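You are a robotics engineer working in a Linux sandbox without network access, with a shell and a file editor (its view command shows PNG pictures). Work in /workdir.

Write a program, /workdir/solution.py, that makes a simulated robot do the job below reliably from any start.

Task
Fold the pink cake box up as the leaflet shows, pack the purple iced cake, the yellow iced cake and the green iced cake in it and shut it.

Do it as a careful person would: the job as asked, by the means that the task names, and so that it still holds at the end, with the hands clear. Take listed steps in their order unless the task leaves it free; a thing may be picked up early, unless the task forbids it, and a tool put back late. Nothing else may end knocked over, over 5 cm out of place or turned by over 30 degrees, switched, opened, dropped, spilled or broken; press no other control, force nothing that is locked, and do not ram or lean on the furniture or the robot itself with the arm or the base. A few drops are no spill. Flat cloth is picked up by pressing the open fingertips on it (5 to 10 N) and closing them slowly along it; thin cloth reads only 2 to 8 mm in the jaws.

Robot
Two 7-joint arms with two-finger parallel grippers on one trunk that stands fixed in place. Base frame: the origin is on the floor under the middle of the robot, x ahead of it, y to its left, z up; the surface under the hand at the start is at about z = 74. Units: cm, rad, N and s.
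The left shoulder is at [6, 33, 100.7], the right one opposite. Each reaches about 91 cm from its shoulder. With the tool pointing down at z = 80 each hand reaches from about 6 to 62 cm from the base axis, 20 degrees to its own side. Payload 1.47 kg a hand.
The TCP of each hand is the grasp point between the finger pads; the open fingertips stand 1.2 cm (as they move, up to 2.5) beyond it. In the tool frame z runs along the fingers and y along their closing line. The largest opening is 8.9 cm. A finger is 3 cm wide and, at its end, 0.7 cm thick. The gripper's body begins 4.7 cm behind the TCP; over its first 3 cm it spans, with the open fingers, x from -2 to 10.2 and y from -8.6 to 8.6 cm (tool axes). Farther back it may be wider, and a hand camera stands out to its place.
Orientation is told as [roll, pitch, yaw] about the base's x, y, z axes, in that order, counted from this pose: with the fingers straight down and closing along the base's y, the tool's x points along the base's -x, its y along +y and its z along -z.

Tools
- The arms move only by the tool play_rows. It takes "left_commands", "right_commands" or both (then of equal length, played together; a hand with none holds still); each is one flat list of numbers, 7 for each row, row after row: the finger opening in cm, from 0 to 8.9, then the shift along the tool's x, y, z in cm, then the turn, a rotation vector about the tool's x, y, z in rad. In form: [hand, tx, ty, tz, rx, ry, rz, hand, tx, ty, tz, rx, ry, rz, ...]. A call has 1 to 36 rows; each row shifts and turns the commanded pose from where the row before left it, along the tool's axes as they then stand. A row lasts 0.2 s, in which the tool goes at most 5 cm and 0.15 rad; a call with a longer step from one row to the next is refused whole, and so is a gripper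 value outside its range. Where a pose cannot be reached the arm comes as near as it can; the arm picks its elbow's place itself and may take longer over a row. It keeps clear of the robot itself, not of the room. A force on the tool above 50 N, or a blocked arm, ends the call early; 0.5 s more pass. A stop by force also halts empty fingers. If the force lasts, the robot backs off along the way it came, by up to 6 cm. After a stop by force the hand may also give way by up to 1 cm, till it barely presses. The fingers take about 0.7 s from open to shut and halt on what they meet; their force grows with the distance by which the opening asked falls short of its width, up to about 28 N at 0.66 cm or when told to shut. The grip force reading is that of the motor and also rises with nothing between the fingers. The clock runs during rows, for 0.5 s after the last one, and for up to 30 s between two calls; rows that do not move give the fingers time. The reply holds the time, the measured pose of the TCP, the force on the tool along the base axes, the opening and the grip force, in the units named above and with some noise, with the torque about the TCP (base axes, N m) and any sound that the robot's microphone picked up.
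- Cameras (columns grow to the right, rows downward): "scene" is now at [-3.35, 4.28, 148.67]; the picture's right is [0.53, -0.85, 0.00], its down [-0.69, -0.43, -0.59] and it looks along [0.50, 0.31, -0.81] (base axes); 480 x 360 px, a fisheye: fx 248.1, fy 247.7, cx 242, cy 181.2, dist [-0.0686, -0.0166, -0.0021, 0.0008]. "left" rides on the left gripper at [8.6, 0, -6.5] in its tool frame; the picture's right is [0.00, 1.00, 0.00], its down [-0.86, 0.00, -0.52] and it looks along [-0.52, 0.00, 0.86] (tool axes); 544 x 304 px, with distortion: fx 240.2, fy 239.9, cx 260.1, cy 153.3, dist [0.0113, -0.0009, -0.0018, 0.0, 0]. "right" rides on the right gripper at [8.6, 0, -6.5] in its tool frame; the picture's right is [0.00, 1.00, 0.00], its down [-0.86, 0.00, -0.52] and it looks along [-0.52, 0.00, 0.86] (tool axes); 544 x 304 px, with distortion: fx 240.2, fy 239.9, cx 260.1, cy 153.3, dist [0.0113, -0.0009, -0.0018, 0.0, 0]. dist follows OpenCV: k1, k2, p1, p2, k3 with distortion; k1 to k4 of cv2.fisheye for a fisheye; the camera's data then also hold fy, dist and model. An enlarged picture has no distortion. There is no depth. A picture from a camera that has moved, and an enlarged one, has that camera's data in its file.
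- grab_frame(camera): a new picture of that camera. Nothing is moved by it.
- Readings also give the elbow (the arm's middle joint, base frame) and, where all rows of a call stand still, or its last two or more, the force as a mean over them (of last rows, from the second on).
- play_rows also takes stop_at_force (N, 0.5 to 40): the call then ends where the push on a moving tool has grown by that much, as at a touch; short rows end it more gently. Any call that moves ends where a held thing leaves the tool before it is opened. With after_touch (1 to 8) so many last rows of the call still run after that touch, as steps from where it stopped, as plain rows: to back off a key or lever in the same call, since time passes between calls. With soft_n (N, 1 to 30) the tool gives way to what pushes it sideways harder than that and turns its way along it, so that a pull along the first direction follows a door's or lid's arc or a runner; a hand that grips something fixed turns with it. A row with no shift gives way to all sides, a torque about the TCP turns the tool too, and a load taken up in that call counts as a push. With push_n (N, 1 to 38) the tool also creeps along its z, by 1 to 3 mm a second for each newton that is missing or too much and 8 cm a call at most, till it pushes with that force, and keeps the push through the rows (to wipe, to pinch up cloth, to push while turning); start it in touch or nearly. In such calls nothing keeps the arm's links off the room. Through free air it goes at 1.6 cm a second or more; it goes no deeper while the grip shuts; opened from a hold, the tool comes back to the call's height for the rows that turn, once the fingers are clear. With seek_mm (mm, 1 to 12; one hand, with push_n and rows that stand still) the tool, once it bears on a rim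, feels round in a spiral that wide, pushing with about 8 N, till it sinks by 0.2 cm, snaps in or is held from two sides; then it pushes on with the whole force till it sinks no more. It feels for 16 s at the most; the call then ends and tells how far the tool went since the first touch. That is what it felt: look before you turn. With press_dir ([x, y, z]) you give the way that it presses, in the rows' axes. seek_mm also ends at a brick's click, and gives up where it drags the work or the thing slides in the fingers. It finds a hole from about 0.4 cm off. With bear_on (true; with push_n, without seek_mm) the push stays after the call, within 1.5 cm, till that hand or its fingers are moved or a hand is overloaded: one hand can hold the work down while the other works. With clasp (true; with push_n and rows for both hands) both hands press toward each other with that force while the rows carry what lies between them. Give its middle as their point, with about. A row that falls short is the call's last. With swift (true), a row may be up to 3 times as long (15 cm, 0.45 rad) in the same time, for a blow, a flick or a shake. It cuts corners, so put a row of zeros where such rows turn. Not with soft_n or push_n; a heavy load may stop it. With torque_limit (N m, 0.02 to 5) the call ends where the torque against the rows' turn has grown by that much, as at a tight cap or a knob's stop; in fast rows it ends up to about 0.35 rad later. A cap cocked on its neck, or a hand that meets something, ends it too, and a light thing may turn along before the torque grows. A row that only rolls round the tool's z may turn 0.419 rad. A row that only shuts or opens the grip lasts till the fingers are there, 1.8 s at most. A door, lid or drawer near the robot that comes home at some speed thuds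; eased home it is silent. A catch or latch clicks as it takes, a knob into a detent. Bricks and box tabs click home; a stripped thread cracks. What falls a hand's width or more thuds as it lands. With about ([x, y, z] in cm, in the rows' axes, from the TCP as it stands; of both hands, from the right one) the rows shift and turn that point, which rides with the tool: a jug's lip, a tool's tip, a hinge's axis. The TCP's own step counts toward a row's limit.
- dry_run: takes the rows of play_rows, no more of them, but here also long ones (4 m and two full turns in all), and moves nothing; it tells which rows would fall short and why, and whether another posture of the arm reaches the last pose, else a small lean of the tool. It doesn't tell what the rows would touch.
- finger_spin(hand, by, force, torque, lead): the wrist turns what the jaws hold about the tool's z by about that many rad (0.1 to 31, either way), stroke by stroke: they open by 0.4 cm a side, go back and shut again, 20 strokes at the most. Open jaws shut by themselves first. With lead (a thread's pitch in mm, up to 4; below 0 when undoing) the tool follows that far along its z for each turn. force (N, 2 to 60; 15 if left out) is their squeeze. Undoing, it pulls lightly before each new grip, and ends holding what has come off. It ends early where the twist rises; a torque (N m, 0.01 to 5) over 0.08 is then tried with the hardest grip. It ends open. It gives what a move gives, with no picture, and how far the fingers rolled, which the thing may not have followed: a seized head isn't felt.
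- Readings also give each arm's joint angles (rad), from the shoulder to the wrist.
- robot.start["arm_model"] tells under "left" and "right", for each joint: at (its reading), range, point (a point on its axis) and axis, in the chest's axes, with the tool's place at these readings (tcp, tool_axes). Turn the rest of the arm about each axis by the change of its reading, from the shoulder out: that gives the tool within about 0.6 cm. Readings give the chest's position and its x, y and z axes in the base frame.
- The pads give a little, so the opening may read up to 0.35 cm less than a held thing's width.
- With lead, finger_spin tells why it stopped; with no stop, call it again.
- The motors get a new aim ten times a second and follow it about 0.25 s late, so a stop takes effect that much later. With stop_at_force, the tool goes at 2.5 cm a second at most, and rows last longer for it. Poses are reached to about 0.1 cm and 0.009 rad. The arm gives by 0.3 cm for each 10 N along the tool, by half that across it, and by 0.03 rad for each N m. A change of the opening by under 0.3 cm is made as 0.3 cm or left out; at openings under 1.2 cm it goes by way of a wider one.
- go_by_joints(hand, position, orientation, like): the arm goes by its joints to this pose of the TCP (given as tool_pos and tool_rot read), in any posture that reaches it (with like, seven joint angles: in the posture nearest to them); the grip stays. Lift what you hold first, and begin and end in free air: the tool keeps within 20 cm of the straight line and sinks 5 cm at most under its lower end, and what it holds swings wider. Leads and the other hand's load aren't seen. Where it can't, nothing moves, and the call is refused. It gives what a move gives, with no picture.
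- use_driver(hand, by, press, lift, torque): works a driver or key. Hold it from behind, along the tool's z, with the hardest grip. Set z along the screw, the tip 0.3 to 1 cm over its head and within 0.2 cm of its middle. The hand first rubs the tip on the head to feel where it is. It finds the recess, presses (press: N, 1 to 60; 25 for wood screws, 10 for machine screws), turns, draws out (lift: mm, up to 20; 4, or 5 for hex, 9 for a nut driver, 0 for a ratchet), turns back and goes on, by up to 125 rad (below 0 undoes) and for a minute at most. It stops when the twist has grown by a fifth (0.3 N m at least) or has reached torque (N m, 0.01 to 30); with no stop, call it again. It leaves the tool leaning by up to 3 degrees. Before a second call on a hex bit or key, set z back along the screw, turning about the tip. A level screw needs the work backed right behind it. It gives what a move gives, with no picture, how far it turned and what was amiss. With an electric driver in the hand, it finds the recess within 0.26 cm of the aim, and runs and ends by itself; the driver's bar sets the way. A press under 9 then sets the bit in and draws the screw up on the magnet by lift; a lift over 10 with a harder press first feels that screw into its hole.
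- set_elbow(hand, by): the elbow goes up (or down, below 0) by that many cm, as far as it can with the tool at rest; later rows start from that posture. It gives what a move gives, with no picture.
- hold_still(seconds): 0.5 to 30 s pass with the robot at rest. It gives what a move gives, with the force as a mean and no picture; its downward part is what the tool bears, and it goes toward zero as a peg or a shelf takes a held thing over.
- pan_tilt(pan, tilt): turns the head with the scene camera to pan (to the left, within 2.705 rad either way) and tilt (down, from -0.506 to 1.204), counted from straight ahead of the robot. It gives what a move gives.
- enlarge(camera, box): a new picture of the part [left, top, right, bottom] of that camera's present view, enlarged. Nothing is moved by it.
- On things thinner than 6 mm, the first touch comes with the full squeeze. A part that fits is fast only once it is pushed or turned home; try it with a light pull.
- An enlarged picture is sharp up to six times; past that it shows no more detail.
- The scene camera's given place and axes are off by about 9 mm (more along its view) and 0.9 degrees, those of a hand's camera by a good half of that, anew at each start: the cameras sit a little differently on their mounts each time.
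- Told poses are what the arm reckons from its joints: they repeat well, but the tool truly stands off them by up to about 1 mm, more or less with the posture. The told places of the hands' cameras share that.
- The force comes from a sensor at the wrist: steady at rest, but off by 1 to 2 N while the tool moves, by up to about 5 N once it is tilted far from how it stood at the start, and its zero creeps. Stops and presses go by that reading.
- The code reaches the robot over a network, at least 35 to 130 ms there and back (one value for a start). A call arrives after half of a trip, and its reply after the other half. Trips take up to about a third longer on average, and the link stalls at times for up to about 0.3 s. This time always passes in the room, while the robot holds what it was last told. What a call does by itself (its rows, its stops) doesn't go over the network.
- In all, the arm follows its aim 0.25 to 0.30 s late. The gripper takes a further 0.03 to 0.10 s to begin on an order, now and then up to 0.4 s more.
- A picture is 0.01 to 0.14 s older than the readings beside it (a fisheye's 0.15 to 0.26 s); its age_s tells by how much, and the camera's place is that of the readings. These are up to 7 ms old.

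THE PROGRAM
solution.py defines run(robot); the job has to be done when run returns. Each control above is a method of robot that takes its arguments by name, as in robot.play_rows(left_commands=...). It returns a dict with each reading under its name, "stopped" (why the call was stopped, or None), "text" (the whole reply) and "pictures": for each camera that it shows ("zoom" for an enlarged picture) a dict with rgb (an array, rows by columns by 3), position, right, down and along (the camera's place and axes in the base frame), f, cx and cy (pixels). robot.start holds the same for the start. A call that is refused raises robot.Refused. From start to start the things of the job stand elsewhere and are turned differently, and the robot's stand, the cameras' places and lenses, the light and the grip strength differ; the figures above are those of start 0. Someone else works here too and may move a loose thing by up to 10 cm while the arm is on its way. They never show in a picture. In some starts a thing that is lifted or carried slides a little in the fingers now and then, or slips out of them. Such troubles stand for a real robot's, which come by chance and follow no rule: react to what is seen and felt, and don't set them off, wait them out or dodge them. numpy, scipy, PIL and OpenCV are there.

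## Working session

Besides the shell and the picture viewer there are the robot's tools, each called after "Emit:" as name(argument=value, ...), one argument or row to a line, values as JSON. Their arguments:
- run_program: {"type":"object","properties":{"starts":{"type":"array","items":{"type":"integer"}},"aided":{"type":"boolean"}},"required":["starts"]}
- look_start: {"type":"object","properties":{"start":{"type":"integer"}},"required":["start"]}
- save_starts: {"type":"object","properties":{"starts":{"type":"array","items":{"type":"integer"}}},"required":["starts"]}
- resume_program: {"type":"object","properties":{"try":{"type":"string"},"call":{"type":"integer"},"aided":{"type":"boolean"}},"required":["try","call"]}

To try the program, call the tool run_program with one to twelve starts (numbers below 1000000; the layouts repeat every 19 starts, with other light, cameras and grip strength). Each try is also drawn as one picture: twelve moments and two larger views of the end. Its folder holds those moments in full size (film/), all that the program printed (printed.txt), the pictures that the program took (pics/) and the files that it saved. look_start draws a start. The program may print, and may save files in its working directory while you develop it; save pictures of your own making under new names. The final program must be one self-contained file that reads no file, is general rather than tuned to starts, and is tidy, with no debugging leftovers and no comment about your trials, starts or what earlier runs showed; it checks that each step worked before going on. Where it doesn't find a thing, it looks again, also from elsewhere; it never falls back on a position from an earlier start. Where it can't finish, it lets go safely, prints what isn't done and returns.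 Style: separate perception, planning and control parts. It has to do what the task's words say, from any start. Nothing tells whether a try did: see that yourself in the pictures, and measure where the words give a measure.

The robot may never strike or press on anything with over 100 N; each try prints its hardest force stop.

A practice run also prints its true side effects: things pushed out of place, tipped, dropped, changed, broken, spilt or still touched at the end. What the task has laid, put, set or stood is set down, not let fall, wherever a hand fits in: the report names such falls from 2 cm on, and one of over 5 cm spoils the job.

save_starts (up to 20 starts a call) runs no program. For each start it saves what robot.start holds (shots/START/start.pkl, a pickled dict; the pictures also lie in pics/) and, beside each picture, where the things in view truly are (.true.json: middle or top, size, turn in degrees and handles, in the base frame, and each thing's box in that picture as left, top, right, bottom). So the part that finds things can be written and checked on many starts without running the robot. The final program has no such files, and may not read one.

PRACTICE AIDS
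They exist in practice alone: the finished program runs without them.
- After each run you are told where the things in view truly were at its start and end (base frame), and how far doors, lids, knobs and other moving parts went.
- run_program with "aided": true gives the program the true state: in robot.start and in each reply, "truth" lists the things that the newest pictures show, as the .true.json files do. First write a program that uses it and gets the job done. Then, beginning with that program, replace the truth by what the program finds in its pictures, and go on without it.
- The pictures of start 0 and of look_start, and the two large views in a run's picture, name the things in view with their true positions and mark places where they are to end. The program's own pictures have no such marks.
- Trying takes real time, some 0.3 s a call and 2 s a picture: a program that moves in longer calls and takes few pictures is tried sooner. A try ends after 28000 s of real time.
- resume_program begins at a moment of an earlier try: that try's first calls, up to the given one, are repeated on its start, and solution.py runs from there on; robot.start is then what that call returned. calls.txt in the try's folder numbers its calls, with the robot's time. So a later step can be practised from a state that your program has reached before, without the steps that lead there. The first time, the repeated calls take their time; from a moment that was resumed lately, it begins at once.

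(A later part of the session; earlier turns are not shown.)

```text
truly, parts that move: pink cake box right back ear turns from 90 (shut) to 0 (open) degrees: 0 at the start, -68.8 to 145 on the way, 89.4 at the end; pink cake box right side turns from 90 (shut) to 0 (open) degrees: 0 at the start, -0.2 to 157.7 on the way, 91.2 at the end; pink cake box left front ear turns from 90 (shut) to 0 (open) degrees: -0 at the start, -72.1 to 148.1 on the way, 89.6 at the end; pink cake box right lid wing turns from 90 (shut) to 0 (open) degrees: 0 at the start, 0 to 158.3 on the way, 94 at the end; pink cake box left side turns from 90 (shut) to 0 (open) degrees: 0 at the start, 0 to 158.6 on the way, 90.5 at the end; pink cake box back wall turns from 90 (shut) to 0 (open) degrees: -0 at the start, -0.3 to 90.6 on the way, 87.1 at the end; pink cake box right front ear turns from 90 (shut) to 0 (open) degrees: -0 at the start, -68.9 to 147.4 on the way, 89.6 at the end; pink cake box lid turns from 90 (shut) to 0 (open) degrees: -0 at the start, -0.2 to 93.6 on the way, 93.6 at the end
The box is folded, packed and shut.
END [647 1120s] real 1395

start 22: the program ran to its end; ended at 1132 s after 671 calls; force stops 0; side effects: none; picture: runs/064_start22/film.png
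truly, at the start (base frame, cm): pink cake box middle [37.8, 22.3, 74.1], turned -92.0 degrees; purple iced cake middle [35.2, 43.3, 75.2], turned -156.0 degrees; pink cake box inside top [38.0, 22.3, 74.3], turned -92.0 degrees; yellow iced cake middle [54.7, 37.8, 75.2], turned -178.0 degrees; green iced cake middle [42.2, 3.4, 75.2], turned -53.0 degrees; pink cake box left front ear middle [29.1, 33.4, 74.1], turned to -0.0 degrees (shut 90.0, open 0.0); pink cake box left side middle [38.2, 33.1, 74.1], turned to 0.0 degrees (shut 90.0, open 0.0); pink cake box wall top middle [26.5, 22.7, 74.1], turned to -0.0 degrees (shut 90.0, open 0.0); pink cake box front wall middle [29.0, 22.6, 74.1], turned to -0.0 degrees (shut 90.0, open 0.0); pink cake box inner wall middle [24.0, 22.8, 74.1], turned to -0.0 degrees (shut 90.0, open 0.0); pink cake box right back ear middle [46.1, 11.2, 74.1], turned to 0.0 degrees (shut 90.0, open 0.0); pink cake box right lid wing middle [54.8, 11.8, 74.1], turned to 0.0 degrees (shut 90.0, open 0.0); pink cake box left back ear middle [46.9, 32.7, 74.1], turned to 0.0 degrees (shut 90.0, open 0.0); pink cake box right side middle [37.4, 11.5, 74.1], turned to 0.0 degrees (shut 90.0, open 0.0); pink cake box back wall middle [46.6, 21.9, 74.1], turned to -0.0 degrees (shut 90.0, open 0.0); pink cake box lid middle [54.9, 21.6, 74.1], turned to -0.0 degrees (shut 90.0, open 0.0)
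truly, at the end (base frame, cm): pink cake box middle [47.5, 7.5, 74.1], turned -3.0 degrees; purple iced cake middle [42.8, 8.5, 75.5], turned -94.0 degrees; pink cake box inside top [47.5, 7.6, 74.3], turned -3.0 degrees; yellow iced cake middle [47.5, 8.2, 75.5], turned -95.0 degrees; green iced cake middle [52.4, 7.8, 75.5], turned -94.0 degrees; napkin middle [53.0, -29.4, 75.9], its own corners [[51.6, -32.1, 74.0], [42.5, -27.7, 74.1], [51.8, -20.9, 74.6], [65.9, -36.5, 74.1]], 24% lying open; pink cake box wall top middle [47.1, 1.1, 78.5], turned to 81.0 degrees (shut 90.0, open 0.0); pink cake box front wall middle [47.1, 0.8, 76.3], turned to 89.4 degrees (shut 90.0, open 0.0); pink cake box inner wall middle [47.1, 1.5, 76.4], turned to 98.0 degrees (shut 90.0, open 0.0); pink cake box left front ear middle [41.2, 1.5, 76.3], turned to 89.6 degrees (shut 90.0, open 0.0); pink cake box lid flap middle [47.2, 1.9, 76.6], turned to 85.9 degrees (shut 90.0, open 0.0); pink cake box right front ear middle [53.0, 0.8, 76.3], turned to 89.6 degrees (shut 90.0, open 0.0); pink cake box back wall middle [47.9, 14.2, 76.3], turned to 87.1 degrees (shut 90.0, open 0.0); pink cake box left back ear middle [41.7, 14.2, 76.3], turned to 89.4 degrees (shut 90.0, open 0.0); pink cake box right back ear middle [54.0, 13.4, 76.2], turned to 89.4 degrees (shut 90.0, open 0.0); pink cake box lid middle [47.5, 8.2, 78.4], turned to 93.7 degrees (shut 90.0, open 0.0)
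truly, parts that move: pink cake box left front ear turns from 90 (shut) to 0 (open) degrees: -0 at the start, -70.6 to 151.6 on the way, 89.6 at the end; pink cake box left side turns from 90 (shut) to 0 (open) degrees: 0 at the start, 0 to 158.1 on the way, 90.4 at the end; pink cake box wall top turns from 90 (shut) to 0 (open) degrees: -0 at the start, -0.1 to 98.9 on the way, 81 at the end; pink cake box front wall turns from 90 (shut) to 0 (open) degrees: -0 at the start, -0 to 91 on the way, 89.4 at the end; pink cake box inner wall turns from 90 (shut) to 0 (open) degrees: -0 at the start, -0 to 108.7 on the way, 98 at the end; pink cake box right back ear turns from 90 (shut) to 0 (open) degrees: 0 at the start, -68.5 to 145.2 on the way, 89.4 at the end; pink cake box right lid wing turns from 90 (shut) to 0 (open) degrees: 0 at the start, 0 to 159.5 on the way, 94.7 at the end; pink cake box left back ear turns from 90 (shut) to 0 (open) degrees: 0 at the start, -70.5 to 142.6 on the way, 89.4 at the end
Could not slide the blank into place: stopped in row 3 (right hand): the held thing left the tool; the commanded pose is now the measured one
The box is folded, packed and shut.
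END [671 1132s] real 1353

start 23: the program ran to its end; ended at 1068 s after 644 calls; force stops 0; side effects: none; picture: runs/064_start23/film.png
truly, at the start (base frame, cm): pink cake box middle [52.8, 12.0, 74.1], turned -57.0 degrees; purple iced cake middle [41.8, 31.9, 75.2], turned -29.0 degrees; pink cake box inside top [53.0, 12.1, 74.3], turned -57.0 degrees; yellow iced cake middle [51.8, 34.0, 75.2], turned -42.0 degrees; green iced cake middle [44.7, -19.6, 75.2], turned 13.0 degrees; pink cake box inner wall middle [41.3, 4.5, 74.1], turned to 0.0 degrees (shut 90.0, open 0.0); pink cake box wall top middle [43.3, 5.8, 74.1], turned to -0.0 degrees (shut 90.0, open 0.0); pink cake box right front ear middle [51.1, -2.0, 74.1], turned to -0.0 degrees (shut 90.0, open 0.0); pink cake box front wall middle [45.4, 7.2, 74.1], turned to -0.0 degrees (shut 90.0, open 0.0); pink cake box left side middle [46.9, 21.1, 74.1], turned to 0.0 degrees (shut 90.0, open 0.0); pink cake box left front ear middle [39.4, 16.1, 74.1], turned to -0.0 degrees (shut 90.0, open 0.0); pink cake box right side middle [58.7, 2.9, 74.1], turned to 0.0 degrees (shut 90.0, open 0.0); pink cake box left back ear middle [54.3, 25.8, 74.1], turned to 0.0 degrees (shut 90.0, open 0.0); pink cake box left lid wing middle [62.1, 29.6, 74.1], turned to 0.0 degrees (shut 90.0, open 0.0); pink cake box right back ear middle [66.0, 7.7, 74.1], turned to 0.0 degrees (shut 90.0, open 0.0); pink cake box back wall middle [60.2, 16.8, 74.1], turned to -0.0 degrees (shut 90.0, open 0.0)
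truly, at the end (base frame, cm): pink cake box middle [47.8, 2.6, 74.1], turned -4.0 degrees; purple iced cake middle [43.0, 3.8, 75.5], turned -94.0 degrees; pink cake box inside top [47.8, 2.8, 74.3], turned -4.0 degrees; yellow iced cake middle [47.6, 3.3, 75.5], turned -92.0 degrees; green iced cake middle [52.6, 2.9, 75.5], turned 86.0 degrees; napkin middle [58.0, -34.4, 75.9], its own corners [[56.6, -37.1, 74.0], [47.5, -32.7, 74.1], [56.8, -25.9, 74.6], [70.9, -41.5, 74.1]], 24% lying open; pink cake box wall top middle [47.4, -3.7, 78.5], turned to 80.8 degrees (shut 90.0, open 0.0); pink cake box front wall middle [47.3, -4.0, 76.3], turned to 89.4 degrees (shut 90.0, open 0.0); pink cake box inner wall middle [47.4, -3.3, 76.4], turned to 98.1 degrees (shut 90.0, open 0.0); pink cake box lid flap middle [47.4, -2.9, 76.7], turned to 86.5 degrees (shut 90.0, open 0.0); pink cake box left front ear middle [41.4, -3.3, 76.3], turned to 89.5 degrees (shut 90.0, open 0.0); pink cake box right front ear middle [53.3, -4.1, 76.3], turned to 89.6 degrees (shut 90.0, open 0.0); pink cake box left back ear middle [42.1, 9.4, 76.3], turned to 89.3 degrees (shut 90.0, open 0.0); pink cake box back wall middle [48.3, 9.4, 76.3], turned to 87.1 degrees (shut 90.0, open 0.0); pink cake box right back ear middle [54.4, 8.5, 76.3], turned to 89.4 degrees (shut 90.0, open 0.0); pink cake box lid middle [47.9, 3.3, 78.4], turned to 93.0 degrees (shut 90.0, open 0.0)
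truly, parts that move: pink cake box inner wall turns from 90 (shut) to 0 (open) degrees: 0 at the start, 0 to 109.2 on the way, 98.1 at the end; pink cake box wall top turns from 90 (shut) to 0 (open) degrees: -0 at the start, -0.1 to 98.2 on the way, 80.8 at the end; pink cake box right front ear turns from 90 (shut) to 0 (open) degrees: -0 at the start, -70.9 to 147.5 on the way, 89.6 at the end; pink cake box front wall turns from 90 (shut) to 0 (open) degrees: -0 at the start, -0 to 90.6 on the way, 89.4 at the end; pink cake box left side turns from 90 (shut) to 0 (open) degrees: 0 at the start, -0.1 to 158.2 on the way, 89.8 at the end; pink cake box left front ear turns from 90 (shut) to 0 (open) degrees: -0 at the start, -70.7 to 149.1 on the way, 89.5 at the end; pink cake box right side turns from 90 (shut) to 0 (open) degrees: 0 at the start, 0 to 158.3 on the way, 90.8 at the end; pink cake box left back ear turns from 90 (shut) to 0 (open) degrees: 0 at the start, -70.6 to 141.7 on the way, 89.3 at the end
The box is folded, packed and shut.
END [644 1068s] real 1285

start 24: the program ran to its end; ended at 1112 s after 676 calls; force stops 0; side effects: none; picture: runs/064_start24/film.png
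truly, at the start (base frame, cm): pink cake box middle [47.6, 19.1, 74.1], turned -103.0 degrees; purple iced cake middle [67.5, 45.9, 75.2], turned -154.0 degrees; pink cake box inside top [47.8, 19.0, 74.3], turned -103.0 degrees; yellow iced cake middle [51.1, 40.4, 75.2], turned 61.0 degrees; green iced cake middle [58.6, -1.6, 75.2], turned 109.0 degrees; pink cake box left front ear middle [41.1, 31.6, 74.1], turned to -0.0 degrees (shut 90.0, open 0.0); pink cake box left side middle [50.0, 29.6, 74.1], turned to 0.0 degrees (shut 90.0, open 0.0); pink cake box right side middle [45.2, 8.5, 74.1], turned to 0.0 degrees (shut 90.0, open 0.0); pink cake box right back ear middle [53.8, 6.6, 74.1], turned to 0.0 degrees (shut 90.0, open 0.0); pink cake box left back ear middle [58.5, 27.7, 74.1], turned to 0.0 degrees (shut 90.0, open 0.0); pink cake box right front ear middle [36.4, 10.5, 74.1], turned to -0.0 degrees (shut 90.0, open 0.0); pink cake box right lid wing middle [62.4, 5.7, 74.1], turned to 0.0 degrees (shut 90.0, open 0.0); pink cake box front wall middle [39.0, 21.0, 74.1], turned to -0.0 degrees (shut 90.0, open 0.0); pink cake box wall top middle [36.6, 21.5, 74.1], turned to -0.0 degrees (shut 90.0, open 0.0); pink cake box back wall middle [56.2, 17.1, 74.1], turned to -0.0 degrees (shut 90.0, open 0.0); pink cake box inner wall middle [34.2, 22.0, 74.1], turned to 0.0 degrees (shut 90.0, open 0.0)
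truly, at the end (base frame, cm): pink cake box middle [47.6, 7.5, 74.1], turned -3.0 degrees; purple iced cake middle [42.7, 8.3, 75.5], turned -98.0 degrees; pink cake box inside top [47.6, 7.7, 74.3], turned -3.0 degrees; yellow iced cake middle [47.6, 8.2, 75.5], turned 86.0 degrees; napkin middle [58.1, -29.4, 75.9], its own corners [[56.6, -32.1, 74.0], [47.6, -27.7, 74.1], [56.8, -20.9, 74.6], [70.9, -36.4, 74.1]], 24% lying open; pink cake box wall top middle [47.2, 1.2, 78.5], turned to 81.6 degrees (shut 90.0, open 0.0); pink cake box front wall middle [47.2, 0.9, 76.3], turned to 89.4 degrees (shut 90.0, open 0.0); pink cake box inner wall middle [47.2, 1.6, 76.4], turned to 97.4 degrees (shut 90.0, open 0.0); pink cake box left front ear middle [41.3, 1.5, 76.3], turned to 89.6 degrees (shut 90.0, open 0.0); pink cake box lid flap middle [47.2, 2.0, 76.6], turned to 86.1 degrees (shut 90.0, open 0.0); pink cake box right front ear middle [53.1, 0.9, 76.2], turned to 89.6 degrees (shut 90.0, open 0.0); pink cake box back wall middle [47.9, 14.3, 76.3], turned to 87.1 degrees (shut 90.0, open 0.0); pink cake box left back ear middle [41.7, 14.2, 76.3], turned to 89.4 degrees (shut 90.0, open 0.0); pink cake box right back ear middle [54.1, 13.5, 76.2], turned to 89.4 degrees (shut 90.0, open 0.0); pink cake box lid middle [47.6, 8.2, 78.4], turned to 93.4 degrees (shut 90.0, open 0.0); pink cake box left side middle [38.9, 8.0, 76.3], turned to 90.2 degrees (shut 90.0, open 0.0)
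truly, parts that move: pink cake box left front ear turns from 90 (shut) to 0 (open) degrees: -0 at the start, -72.6 to 148.8 on the way, 89.6 at the end; pink cake box left side turns from 90 (shut) to 0 (open) degrees: 0 at the start, 0 to 158.8 on the way, 90.2 at the end; pink cake box right side turns from 90 (shut) to 0 (open) degrees: 0 at the start, -0.1 to 157.7 on the way, 91.2 at the end; pink cake box right back ear turns from 90 (shut) to 0 (open) degrees: 0 at the start, -69 to 145.8 on the way, 89.4 at the end; pink cake box left back ear turns from 90 (shut) to 0 (open) degrees: 0 at the start, -72.6 to 142.8 on the way, 89.4 at the end; pink cake box right front ear turns from 90 (shut) to 0 (open) degrees: -0 at the start, -69 to 147.7 on the way, 89.6 at the end; pink cake box right lid wing turns from 90 (shut) to 0 (open) degrees: 0 at the start, 0 to 158 on the way, 93.6 at the end; pink cake box front wall turns from 90 (shut) to 0 (open) degrees: -0 at the start, -0 to 90.7 on the way, 89.4 at the end
The box is folded, packed and shut.
END [676 1112s] real 1335

start 25: the program ran to its end; ended at 1167 s after 710 calls; force stops 0; side effects: none; picture: runs/064_start25/film.png
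truly, at the start (base frame, cm): pink cake box middle [56.5, 9.8, 74.1], turned -159.0 degrees; purple iced cake middle [36.2, 39.6, 75.2], turned 34.0 degrees; pink cake box inside top [56.6, 9.6, 74.3], turned -159.0 degrees; yellow iced cake middle [68.3, 29.7, 75.2], turned 112.0 degrees; green iced cake middle [42.4, -6.6, 75.2], turned -169.0 degrees; pink cake box inner wall middle [51.5, 22.6, 74.1], turned to 0.0 degrees (shut 90.0, open 0.0); pink cake box wall top middle [52.4, 20.3, 74.1], turned to -0.0 degrees (shut 90.0, open 0.0); pink cake box front wall middle [53.3, 18.0, 74.1], turned to -0.0 degrees (shut 90.0, open 0.0); pink cake box right front ear middle [43.2, 14.2, 74.1], turned to -0.0 degrees (shut 90.0, open 0.0); pink cake box right back ear middle [49.7, -2.3, 74.1], turned to 0.0 degrees (shut 90.0, open 0.0); pink cake box right side middle [46.5, 5.8, 74.1], turned to 0.0 degrees (shut 90.0, open 0.0); pink cake box left front ear middle [63.3, 22.1, 74.1], turned to -0.0 degrees (shut 90.0, open 0.0); pink cake box right lid wing middle [53.8, -10.0, 74.1], turned to 0.0 degrees (shut 90.0, open 0.0); pink cake box back wall middle [59.7, 1.5, 74.1], turned to -0.0 degrees (shut 90.0, open 0.0); pink cake box lid middle [62.8, -6.2, 74.1], turned to -0.0 degrees (shut 90.0, open 0.0); pink cake box left side middle [66.6, 13.7, 74.1], turned to 0.0 degrees (shut 90.0, open 0.0)
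truly, at the end (base frame, cm): pink cake box middle [47.9, 2.5, 74.1], turned -4.0 degrees; purple iced cake middle [43.2, 3.5, 75.5], turned 87.0 degrees; pink cake box inside top [48.0, 2.7, 74.3], turned -4.0 degrees; yellow iced cake middle [48.0, 3.1, 75.5], turned 92.0 degrees; green iced cake middle [52.7, 2.9, 75.5], turned -94.0 degrees; napkin middle [58.1, -34.4, 75.9], its own corners [[56.6, -37.1, 74.0], [47.6, -32.7, 74.1], [56.8, -25.9, 74.6], [70.9, -41.4, 74.1]], 24% lying open; pink cake box wall top middle [47.5, -3.8, 78.5], turned to 81.5 degrees (shut 90.0, open 0.0); pink cake box front wall middle [47.5, -4.1, 76.3], turned to 89.4 degrees (shut 90.0, open 0.0); pink cake box inner wall middle [47.5, -3.4, 76.4], turned to 97.4 degrees (shut 90.0, open 0.0); pink cake box lid flap middle [47.6, -3.0, 76.5], turned to 85.7 degrees (shut 90.0, open 0.0); pink cake box left front ear middle [41.6, -3.4, 76.3], turned to 89.6 degrees (shut 90.0, open 0.0); pink cake box right front ear middle [53.4, -4.2, 76.3], turned to 89.6 degrees (shut 90.0, open 0.0); pink cake box left back ear middle [42.2, 9.3, 76.3], turned to 89.4 degrees (shut 90.0, open 0.0); pink cake box back wall middle [48.4, 9.3, 76.3], turned to 87.1 degrees (shut 90.0, open 0.0); pink cake box right back ear middle [54.6, 8.4, 76.3], turned to 89.4 degrees (shut 90.0, open 0.0); pink cake box lid middle [48.0, 3.3, 78.3], turned to 93.8 degrees (shut 90.0, open 0.0)
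truly, parts that move: pink cake box inner wall turns from 90 (shut) to 0 (open) degrees: 0 at the start, 0 to 109.5 on the way, 97.4 at the end; pink cake box wall top turns from 90 (shut) to 0 (open) degrees: -0 at the start, -0.2 to 99.2 on the way, 81.5 at the end; pink cake box front wall turns from 90 (shut) to 0 (open) degrees: -0 at the start, -0.1 to 90.9 on the way, 89.4 at the end; pink cake box right front ear turns from 90 (shut) to 0 (open) degrees: -0 at the start, -69.6 to 148.2 on the way, 89.6 at the end; pink cake box right back ear turns from 90 (shut) to 0 (open) degrees: 0 at the start, -69.6 to 143.1 on the way, 89.4 at the end; pink cake box right side turns from 90 (shut) to 0 (open) degrees: 0 at the start, -0.1 to 157.9 on the way, 90.3 at the end; pink cake box left front ear turns from 90 (shut) to 0 (open) degrees: -0 at the start, -70.7 to 151.6 on the way, 89.6 at the end; pink cake box right lid wing turns from 90 (shut) to 0 (open) degrees: 0 at the start, 0 to 159.1 on the way, 94.5 at the end
The box is folded, packed and shut.
END [710 1166s] real 1476

start 28: the program ran to its end; ended at 1127 s after 681 calls; force stops 0; side effects: none; picture: runs/064_start28/film.png
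truly, at the start (base frame, cm): pink cake box middle [46.5, 19.9, 74.1], turned -72.0 degrees; purple iced cake middle [53.7, 43.2, 75.2], turned -58.0 degrees; pink cake box inside top [46.7, 20.0, 74.3], turned -72.0 degrees; yellow iced cake middle [29.3, 34.1, 75.2], turned 91.0 degrees; green iced cake middle [35.3, -13.0, 75.2], turned -87.0 degrees; pink cake box right side middle [49.8, 9.6, 74.1], turned to 0.0 degrees (shut 90.0, open 0.0); pink cake box right front ear middle [41.1, 6.9, 74.1], turned to -0.0 degrees (shut 90.0, open 0.0); pink cake box right back ear middle [58.1, 12.3, 74.1], turned to 0.0 degrees (shut 90.0, open 0.0); pink cake box right lid wing middle [66.0, 15.8, 74.1], turned to 0.0 degrees (shut 90.0, open 0.0); pink cake box front wall middle [38.1, 17.2, 74.1], turned to -0.0 degrees (shut 90.0, open 0.0); pink cake box wall top middle [35.7, 16.5, 74.1], turned to -0.0 degrees (shut 90.0, open 0.0); pink cake box back wall middle [54.9, 22.6, 74.1], turned to -0.0 degrees (shut 90.0, open 0.0); pink cake box left side middle [43.2, 30.2, 74.1], turned to 0.0 degrees (shut 90.0, open 0.0); pink cake box left front ear middle [34.6, 27.5, 74.1], turned to -0.0 degrees (shut 90.0, open 0.0); pink cake box inner wall middle [33.4, 15.7, 74.1], turned to 0.0 degrees (shut 90.0, open 0.0); pink cake box left back ear middle [51.6, 32.8, 74.1], turned to 0.0 degrees (shut 90.0, open 0.0)
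truly, at the end (base frame, cm): pink cake box middle [46.8, 2.6, 74.1], turned -2.0 degrees; purple iced cake middle [42.1, 3.3, 75.5], turned -94.0 degrees; pink cake box inside top [46.8, 2.8, 74.3], turned -2.0 degrees; yellow iced cake middle [46.9, 3.3, 75.5], turned 87.0 degrees; green iced cake middle [51.5, 3.1, 75.5], turned -91.0 degrees; napkin middle [53.0, -34.4, 75.9], its own corners [[51.6, -37.1, 74.0], [42.5, -32.7, 74.1], [51.8, -25.9, 74.6], [65.9, -41.5, 74.1]], 24% lying open; pink cake box wall top middle [46.6, -3.7, 78.5], turned to 80.2 degrees (shut 90.0, open 0.0); pink cake box front wall middle [46.6, -4.1, 76.3], turned to 89.4 degrees (shut 90.0, open 0.0); pink cake box inner wall middle [46.6, -3.4, 76.4], turned to 98.7 degrees (shut 90.0, open 0.0); pink cake box lid flap middle [46.6, -2.9, 76.5], turned to 85.8 degrees (shut 90.0, open 0.0); pink cake box right front ear middle [52.5, -4.0, 76.3], turned to 89.6 degrees (shut 90.0, open 0.0); pink cake box back wall middle [47.1, 9.4, 76.3], turned to 87.1 degrees (shut 90.0, open 0.0); pink cake box left back ear middle [40.9, 9.2, 76.2], turned to 89.4 degrees (shut 90.0, open 0.0); pink cake box right back ear middle [53.3, 8.7, 76.3], turned to 89.4 degrees (shut 90.0, open 0.0); pink cake box lid middle [46.9, 3.3, 78.4], turned to 93.7 degrees (shut 90.0, open 0.0); pink cake box left side middle [38.2, 2.9, 76.3], turned to 91.0 degrees (shut 90.0, open 0.0)
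truly, parts that move: pink cake box right side turns from 90 (shut) to 0 (open) degrees: 0 at the start, -0.1 to 157.8 on the way, 90.7 at the end; pink cake box right front ear turns from 90 (shut) to 0 (open) degrees: -0 at the start, -69.2 to 148 on the way, 89.6 at the end; pink cake box right back ear turns from 90 (shut) to 0 (open) degrees: 0 at the start, -69.2 to 144.4 on the way, 89.4 at the end; pink cake box right lid wing turns from 90 (shut) to 0 (open) degrees: 0 at the start, 0 to 159.1 on the way, 94.5 at the end; pink cake box front wall turns from 90 (shut) to 0 (open) degrees: -0 at the start, -0 to 90.6 on the way, 89.4 at the end; pink cake box wall top turns from 90 (shut) to 0 (open) degrees: -0 at the start, -0.1 to 99.1 on the way, 80.2 at the end; pink cake box back wall turns from 90 (shut) to 0 (open) degrees: -0 at the start, -0.2 to 90.6 on the way, 87.1 at the end; pink cake box left side turns from 90 (shut) to 0 (open) degrees: 0 at the start, 0 to 157.7 on the way, 91 at the end
The box is folded, packed and shut.
END [681 1127s] real 1357

start 35: the program ran to its end; ended at 1058 s after 606 calls; force stops 0; side effects: none; picture: runs/064_start35/film.png
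truly, at the start (base frame, cm): pink cake box middle [40.8, 30.7, 74.1], turned -111.0 degrees; purple iced cake middle [30.6, 54.7, 75.2], turned 54.0 degrees; pink cake box inside top [41.0, 30.7, 74.3], turned -111.0 degrees; yellow iced cake middle [53.0, 49.0, 75.2], turned 127.0 degrees; green iced cake middle [38.4, 11.5, 75.2], turned 13.0 degrees; pink cake box right lid wing middle [53.5, 15.3, 74.1], turned to 0.0 degrees (shut 90.0, open 0.0); pink cake box right back ear middle [45.1, 17.5, 74.1], turned to 0.0 degrees (shut 90.0, open 0.0); napkin middle [53.1, -19.4, 75.9], its own corners [[51.6, -22.1, 74.0], [42.6, -17.7, 74.1], [51.8, -10.9, 74.6], [65.9, -26.5, 74.1]], 24% lying open; pink cake box right side middle [36.9, 20.6, 74.1], turned to 0.0 degrees (shut 90.0, open 0.0); pink cake box left front ear middle [36.3, 44.1, 74.1], turned to -0.0 degrees (shut 90.0, open 0.0); pink cake box left side middle [44.7, 40.8, 74.1], turned to 0.0 degrees (shut 90.0, open 0.0); pink cake box lid middle [56.8, 24.6, 74.1], turned to -0.0 degrees (shut 90.0, open 0.0); pink cake box back wall middle [49.0, 27.6, 74.1], turned to -0.0 degrees (shut 90.0, open 0.0); pink cake box lid flap middle [64.1, 21.7, 74.1], turned to 0.0 degrees (shut 90.0, open 0.0); pink cake box wall top middle [30.2, 34.8, 74.1], turned to -0.0 degrees (shut 90.0, open 0.0); pink cake box front wall middle [32.6, 33.9, 74.1], turned to -0.0 degrees (shut 90.0, open 0.0)
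truly, at the end (base frame, cm): pink cake box middle [43.9, 16.6, 74.1], turned -3.0 degrees; purple iced cake middle [39.3, 17.3, 75.5], turned 86.0 degrees; pink cake box inside top [43.9, 16.8, 74.3], turned -3.0 degrees; yellow iced cake middle [44.0, 17.0, 75.5], turned 88.0 degrees; green iced cake middle [48.6, 16.8, 75.5], turned 85.0 degrees; napkin middle [53.1, -19.4, 75.9], its own corners [[51.6, -22.1, 74.0], [42.6, -17.7, 74.1], [51.8, -10.9, 74.6], [65.9, -26.5, 74.1]], 24% lying open; pink cake box wall top middle [43.5, 10.3, 78.5], turned to 81.5 degrees (shut 90.0, open 0.0); pink cake box front wall middle [43.5, 10.0, 76.3], turned to 89.4 degrees (shut 90.0, open 0.0); pink cake box inner wall middle [43.6, 10.7, 76.4], turned to 97.5 degrees (shut 90.0, open 0.0); pink cake box left front ear middle [37.6, 10.7, 76.3], turned to 89.6 degrees (shut 90.0, open 0.0); pink cake box lid flap middle [43.6, 11.1, 76.6], turned to 85.9 degrees (shut 90.0, open 0.0); pink cake box right front ear middle [49.4, 9.9, 76.2], turned to 89.6 degrees (shut 90.0, open 0.0); pink cake box back wall middle [44.3, 23.4, 76.3], turned to 87.1 degrees (shut 90.0, open 0.0); pink cake box left back ear middle [38.1, 23.3, 76.3], turned to 89.4 degrees (shut 90.0, open 0.0); pink cake box right back ear middle [50.5, 22.6, 76.2], turned to 89.4 degrees (shut 90.0, open 0.0); pink cake box lid middle [44.0, 17.3, 78.4], turned to 93.6 degrees (shut 90.0, open 0.0)
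truly, parts that move: pink cake box right lid wing turns from 90 (shut) to 0 (open) degrees: 0 at the start, 0 to 158.8 on the way, 94.3 at the end; pink cake box right back ear turns from 90 (shut) to 0 (open) degrees: 0 at the start, -69.4 to 145.3 on the way, 89.4 at the end; pink cake box right side turns from 90 (shut) to 0 (open) degrees: 0 at the start, -0.1 to 157.8 on the way, 91.1 at the end; pink cake box left front ear turns from 90 (shut) to 0 (open) degrees: -0 at the start, -68.8 to 150.4 on the way, 89.6 at the end; pink cake box left side turns from 90 (shut) to 0 (open) degrees: 0 at the start, 0 to 157.6 on the way, 90.7 at the end; pink cake box lid turns from 90 (shut) to 0 (open) degrees: -0 at the start, -0.2 to 93.6 on the way, 93.6 at the end; pink cake box back wall turns from 90 (shut) to 0 (open) degrees: -0 at the start, -0.2 to 90.6 on the way, 87.1 at the end; pink cake box lid flap turns from 90 (shut) to 0 (open) degrees: 0 at the start, 0 to 122.7 on the way, 85.9 at the end
The box is folded, packed and shut.
END [606 1058s] real 1292

start 31: the program ran to its end; ended at 1217 s after 710 calls; force stops 2, the hardest at 56 N; side effects: none; picture: runs/064_start31/film.png
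truly, at the start (base frame, cm): pink cake box middle [42.9, 19.6, 74.1], turned -128.0 degrees; purple iced cake middle [32.0, 46.2, 75.2], turned 37.0 degrees; pink cake box inside top [43.0, 19.4, 74.3], turned -128.0 degrees; yellow iced cake middle [50.1, 37.5, 75.2], turned -14.0 degrees; green iced cake middle [33.0, -1.6, 75.2], turned 155.0 degrees; pink cake box right back ear middle [43.0, 5.7, 74.1], turned to 0.0 degrees (shut 90.0, open 0.0); pink cake box inner wall middle [32.1, 28.1, 74.1], turned to 0.0 degrees (shut 90.0, open 0.0); pink cake box right lid wing middle [50.4, 1.1, 74.1], turned to 0.0 degrees (shut 90.0, open 0.0); pink cake box left front ear middle [42.5, 33.6, 74.1], turned to -0.0 degrees (shut 90.0, open 0.0); pink cake box wall top middle [34.0, 26.6, 74.1], turned to -0.0 degrees (shut 90.0, open 0.0); pink cake box back wall middle [49.8, 14.1, 74.1], turned to -0.0 degrees (shut 90.0, open 0.0); pink cake box lid middle [56.3, 8.9, 74.1], turned to -0.0 degrees (shut 90.0, open 0.0); pink cake box front wall middle [35.9, 25.0, 74.1], turned to -0.0 degrees (shut 90.0, open 0.0); pink cake box right side middle [36.1, 11.1, 74.1], turned to 0.0 degrees (shut 90.0, open 0.0); pink cake box lid flap middle [62.4, 4.0, 74.1], turned to 0.0 degrees (shut 90.0, open 0.0); pink cake box left side middle [49.6, 28.0, 74.1], turned to 0.0 degrees (shut 90.0, open 0.0)
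truly, at the end (base frame, cm): pink cake box middle [42.7, 7.2, 74.1], turned -5.0 degrees; purple iced cake middle [38.3, 8.5, 75.5], turned 84.0 degrees; pink cake box inside top [42.7, 7.3, 74.3], turned -5.0 degrees; yellow iced cake middle [43.2, 8.1, 75.5], turned 85.0 degrees; green iced cake middle [47.5, 7.6, 75.5], turned 85.0 degrees; pink cake box lid flap middle [43.3, 13.6, 90.2], turned to 65.9 degrees (shut 90.0, open 0.0); pink cake box wall top middle [42.2, 0.8, 78.5], turned to 81.7 degrees (shut 90.0, open 0.0); pink cake box lid middle [43.5, 15.9, 83.6], turned to 45.2 degrees (shut 90.0, open 0.0); pink cake box front wall middle [42.2, 0.5, 76.3], turned to 89.4 degrees (shut 90.0, open 0.0); pink cake box inner wall middle [42.2, 1.2, 76.4], turned to 97.2 degrees (shut 90.0, open 0.0); pink cake box right lid wing middle [51.5, 13.6, 83.7], turned to 89.4 degrees (shut 90.0, open 0.0); pink cake box left front ear middle [36.3, 1.3, 76.3], turned to 89.6 degrees (shut 90.0, open 0.0); pink cake box right front ear middle [48.1, 0.3, 76.3], turned to 89.6 degrees (shut 90.0, open 0.0); pink cake box left lid wing middle [35.1, 15.0, 83.7], turned to 87.9 degrees (shut 90.0, open 0.0); pink cake box left side middle [34.1, 7.9, 76.3], turned to 90.6 degrees (shut 90.0, open 0.0); pink cake box right side middle [51.3, 6.4, 76.3], turned to 90.3 degrees (shut 90.0, open 0.0)
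truly, parts that move: pink cake box right back ear turns from 90 (shut) to 0 (open) degrees: 0 at the start, -69.2 to 142 on the way, 87 at the end; pink cake box inner wall turns from 90 (shut) to 0 (open) degrees: 0 at the start, 0 to 110.1 on the way, 97.2 at the end; pink cake box right lid wing turns from 90 (shut) to 0 (open) degrees: 0 at the start, 0 to 155.8 on the way, 89.4 at the end; pink cake box left front ear turns from 90 (shut) to 0 (open) degrees: -0 at the start, -69.6 to 151 on the way, 89.6 at the end; pink cake box wall top turns from 90 (shut) to 0 (open) degrees: -0 at the start, -0.1 to 97.9 on the way, 81.7 at the end; pink cake box back wall turns from 90 (shut) to 0 (open) degrees: -0 at the start, -0.2 to 90.6 on the way, 72.6 at the end; pink cake box lid turns from 90 (shut) to 0 (open) degrees: -0 at the start, -0.2 to 78.7 on the way, 45.2 at the end; pink cake box front wall turns from 90 (shut) to 0 (open) degrees: -0 at the start, -0 to 91.1 on the way, 89.4 at the end
Could not shut the lid: the lid jams
Could not shut the lid: the lid jams
Could not shut the lid: stopped in row 35 (left hand): the force on the tool passed its limit at 56 N (the readings are from after the stop); the commanded pose is now the measured one
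Could not shut the lid: stopped in row 35 (left hand): the force on the tool passed its limit at 55 N (the readings are from after the stop); the commanded pose is now the measured one
Not done: shut the lid
END [710 1217s] real 1458
```

```bash
cd /workdir && ls && ls src dev && wc -l src/*.py
```

```text
dev
pics
runs
shots
solution.py
src
start0
dev:
arm.py
cal.py
cam.py
crop.py
d.py
e1.py
e10.py
e11.py
e12.py
e13.py
e14.py
e15.py
e16.py
e17.py
e18.py
e18_ok.py
e19.py
e2.py
e3.py
e4.py
e5.py
e6.py
e7.py
e8.py
e9.py
ed.py
kin.py
lib0.py
logs.py
mk.sh
mont.py
plan19.py
roll.py
steps.py
tr.py

src:
dbg.py
mk.sh
p1.py
p2.py
p3.py
p4.py
p5.py
  110 src/dbg.py
  163 src/p1.py
  354 src/p2.py
  391 src/p3.py
  204 src/p4.py
  560 src/p5.py
 1782 total
```

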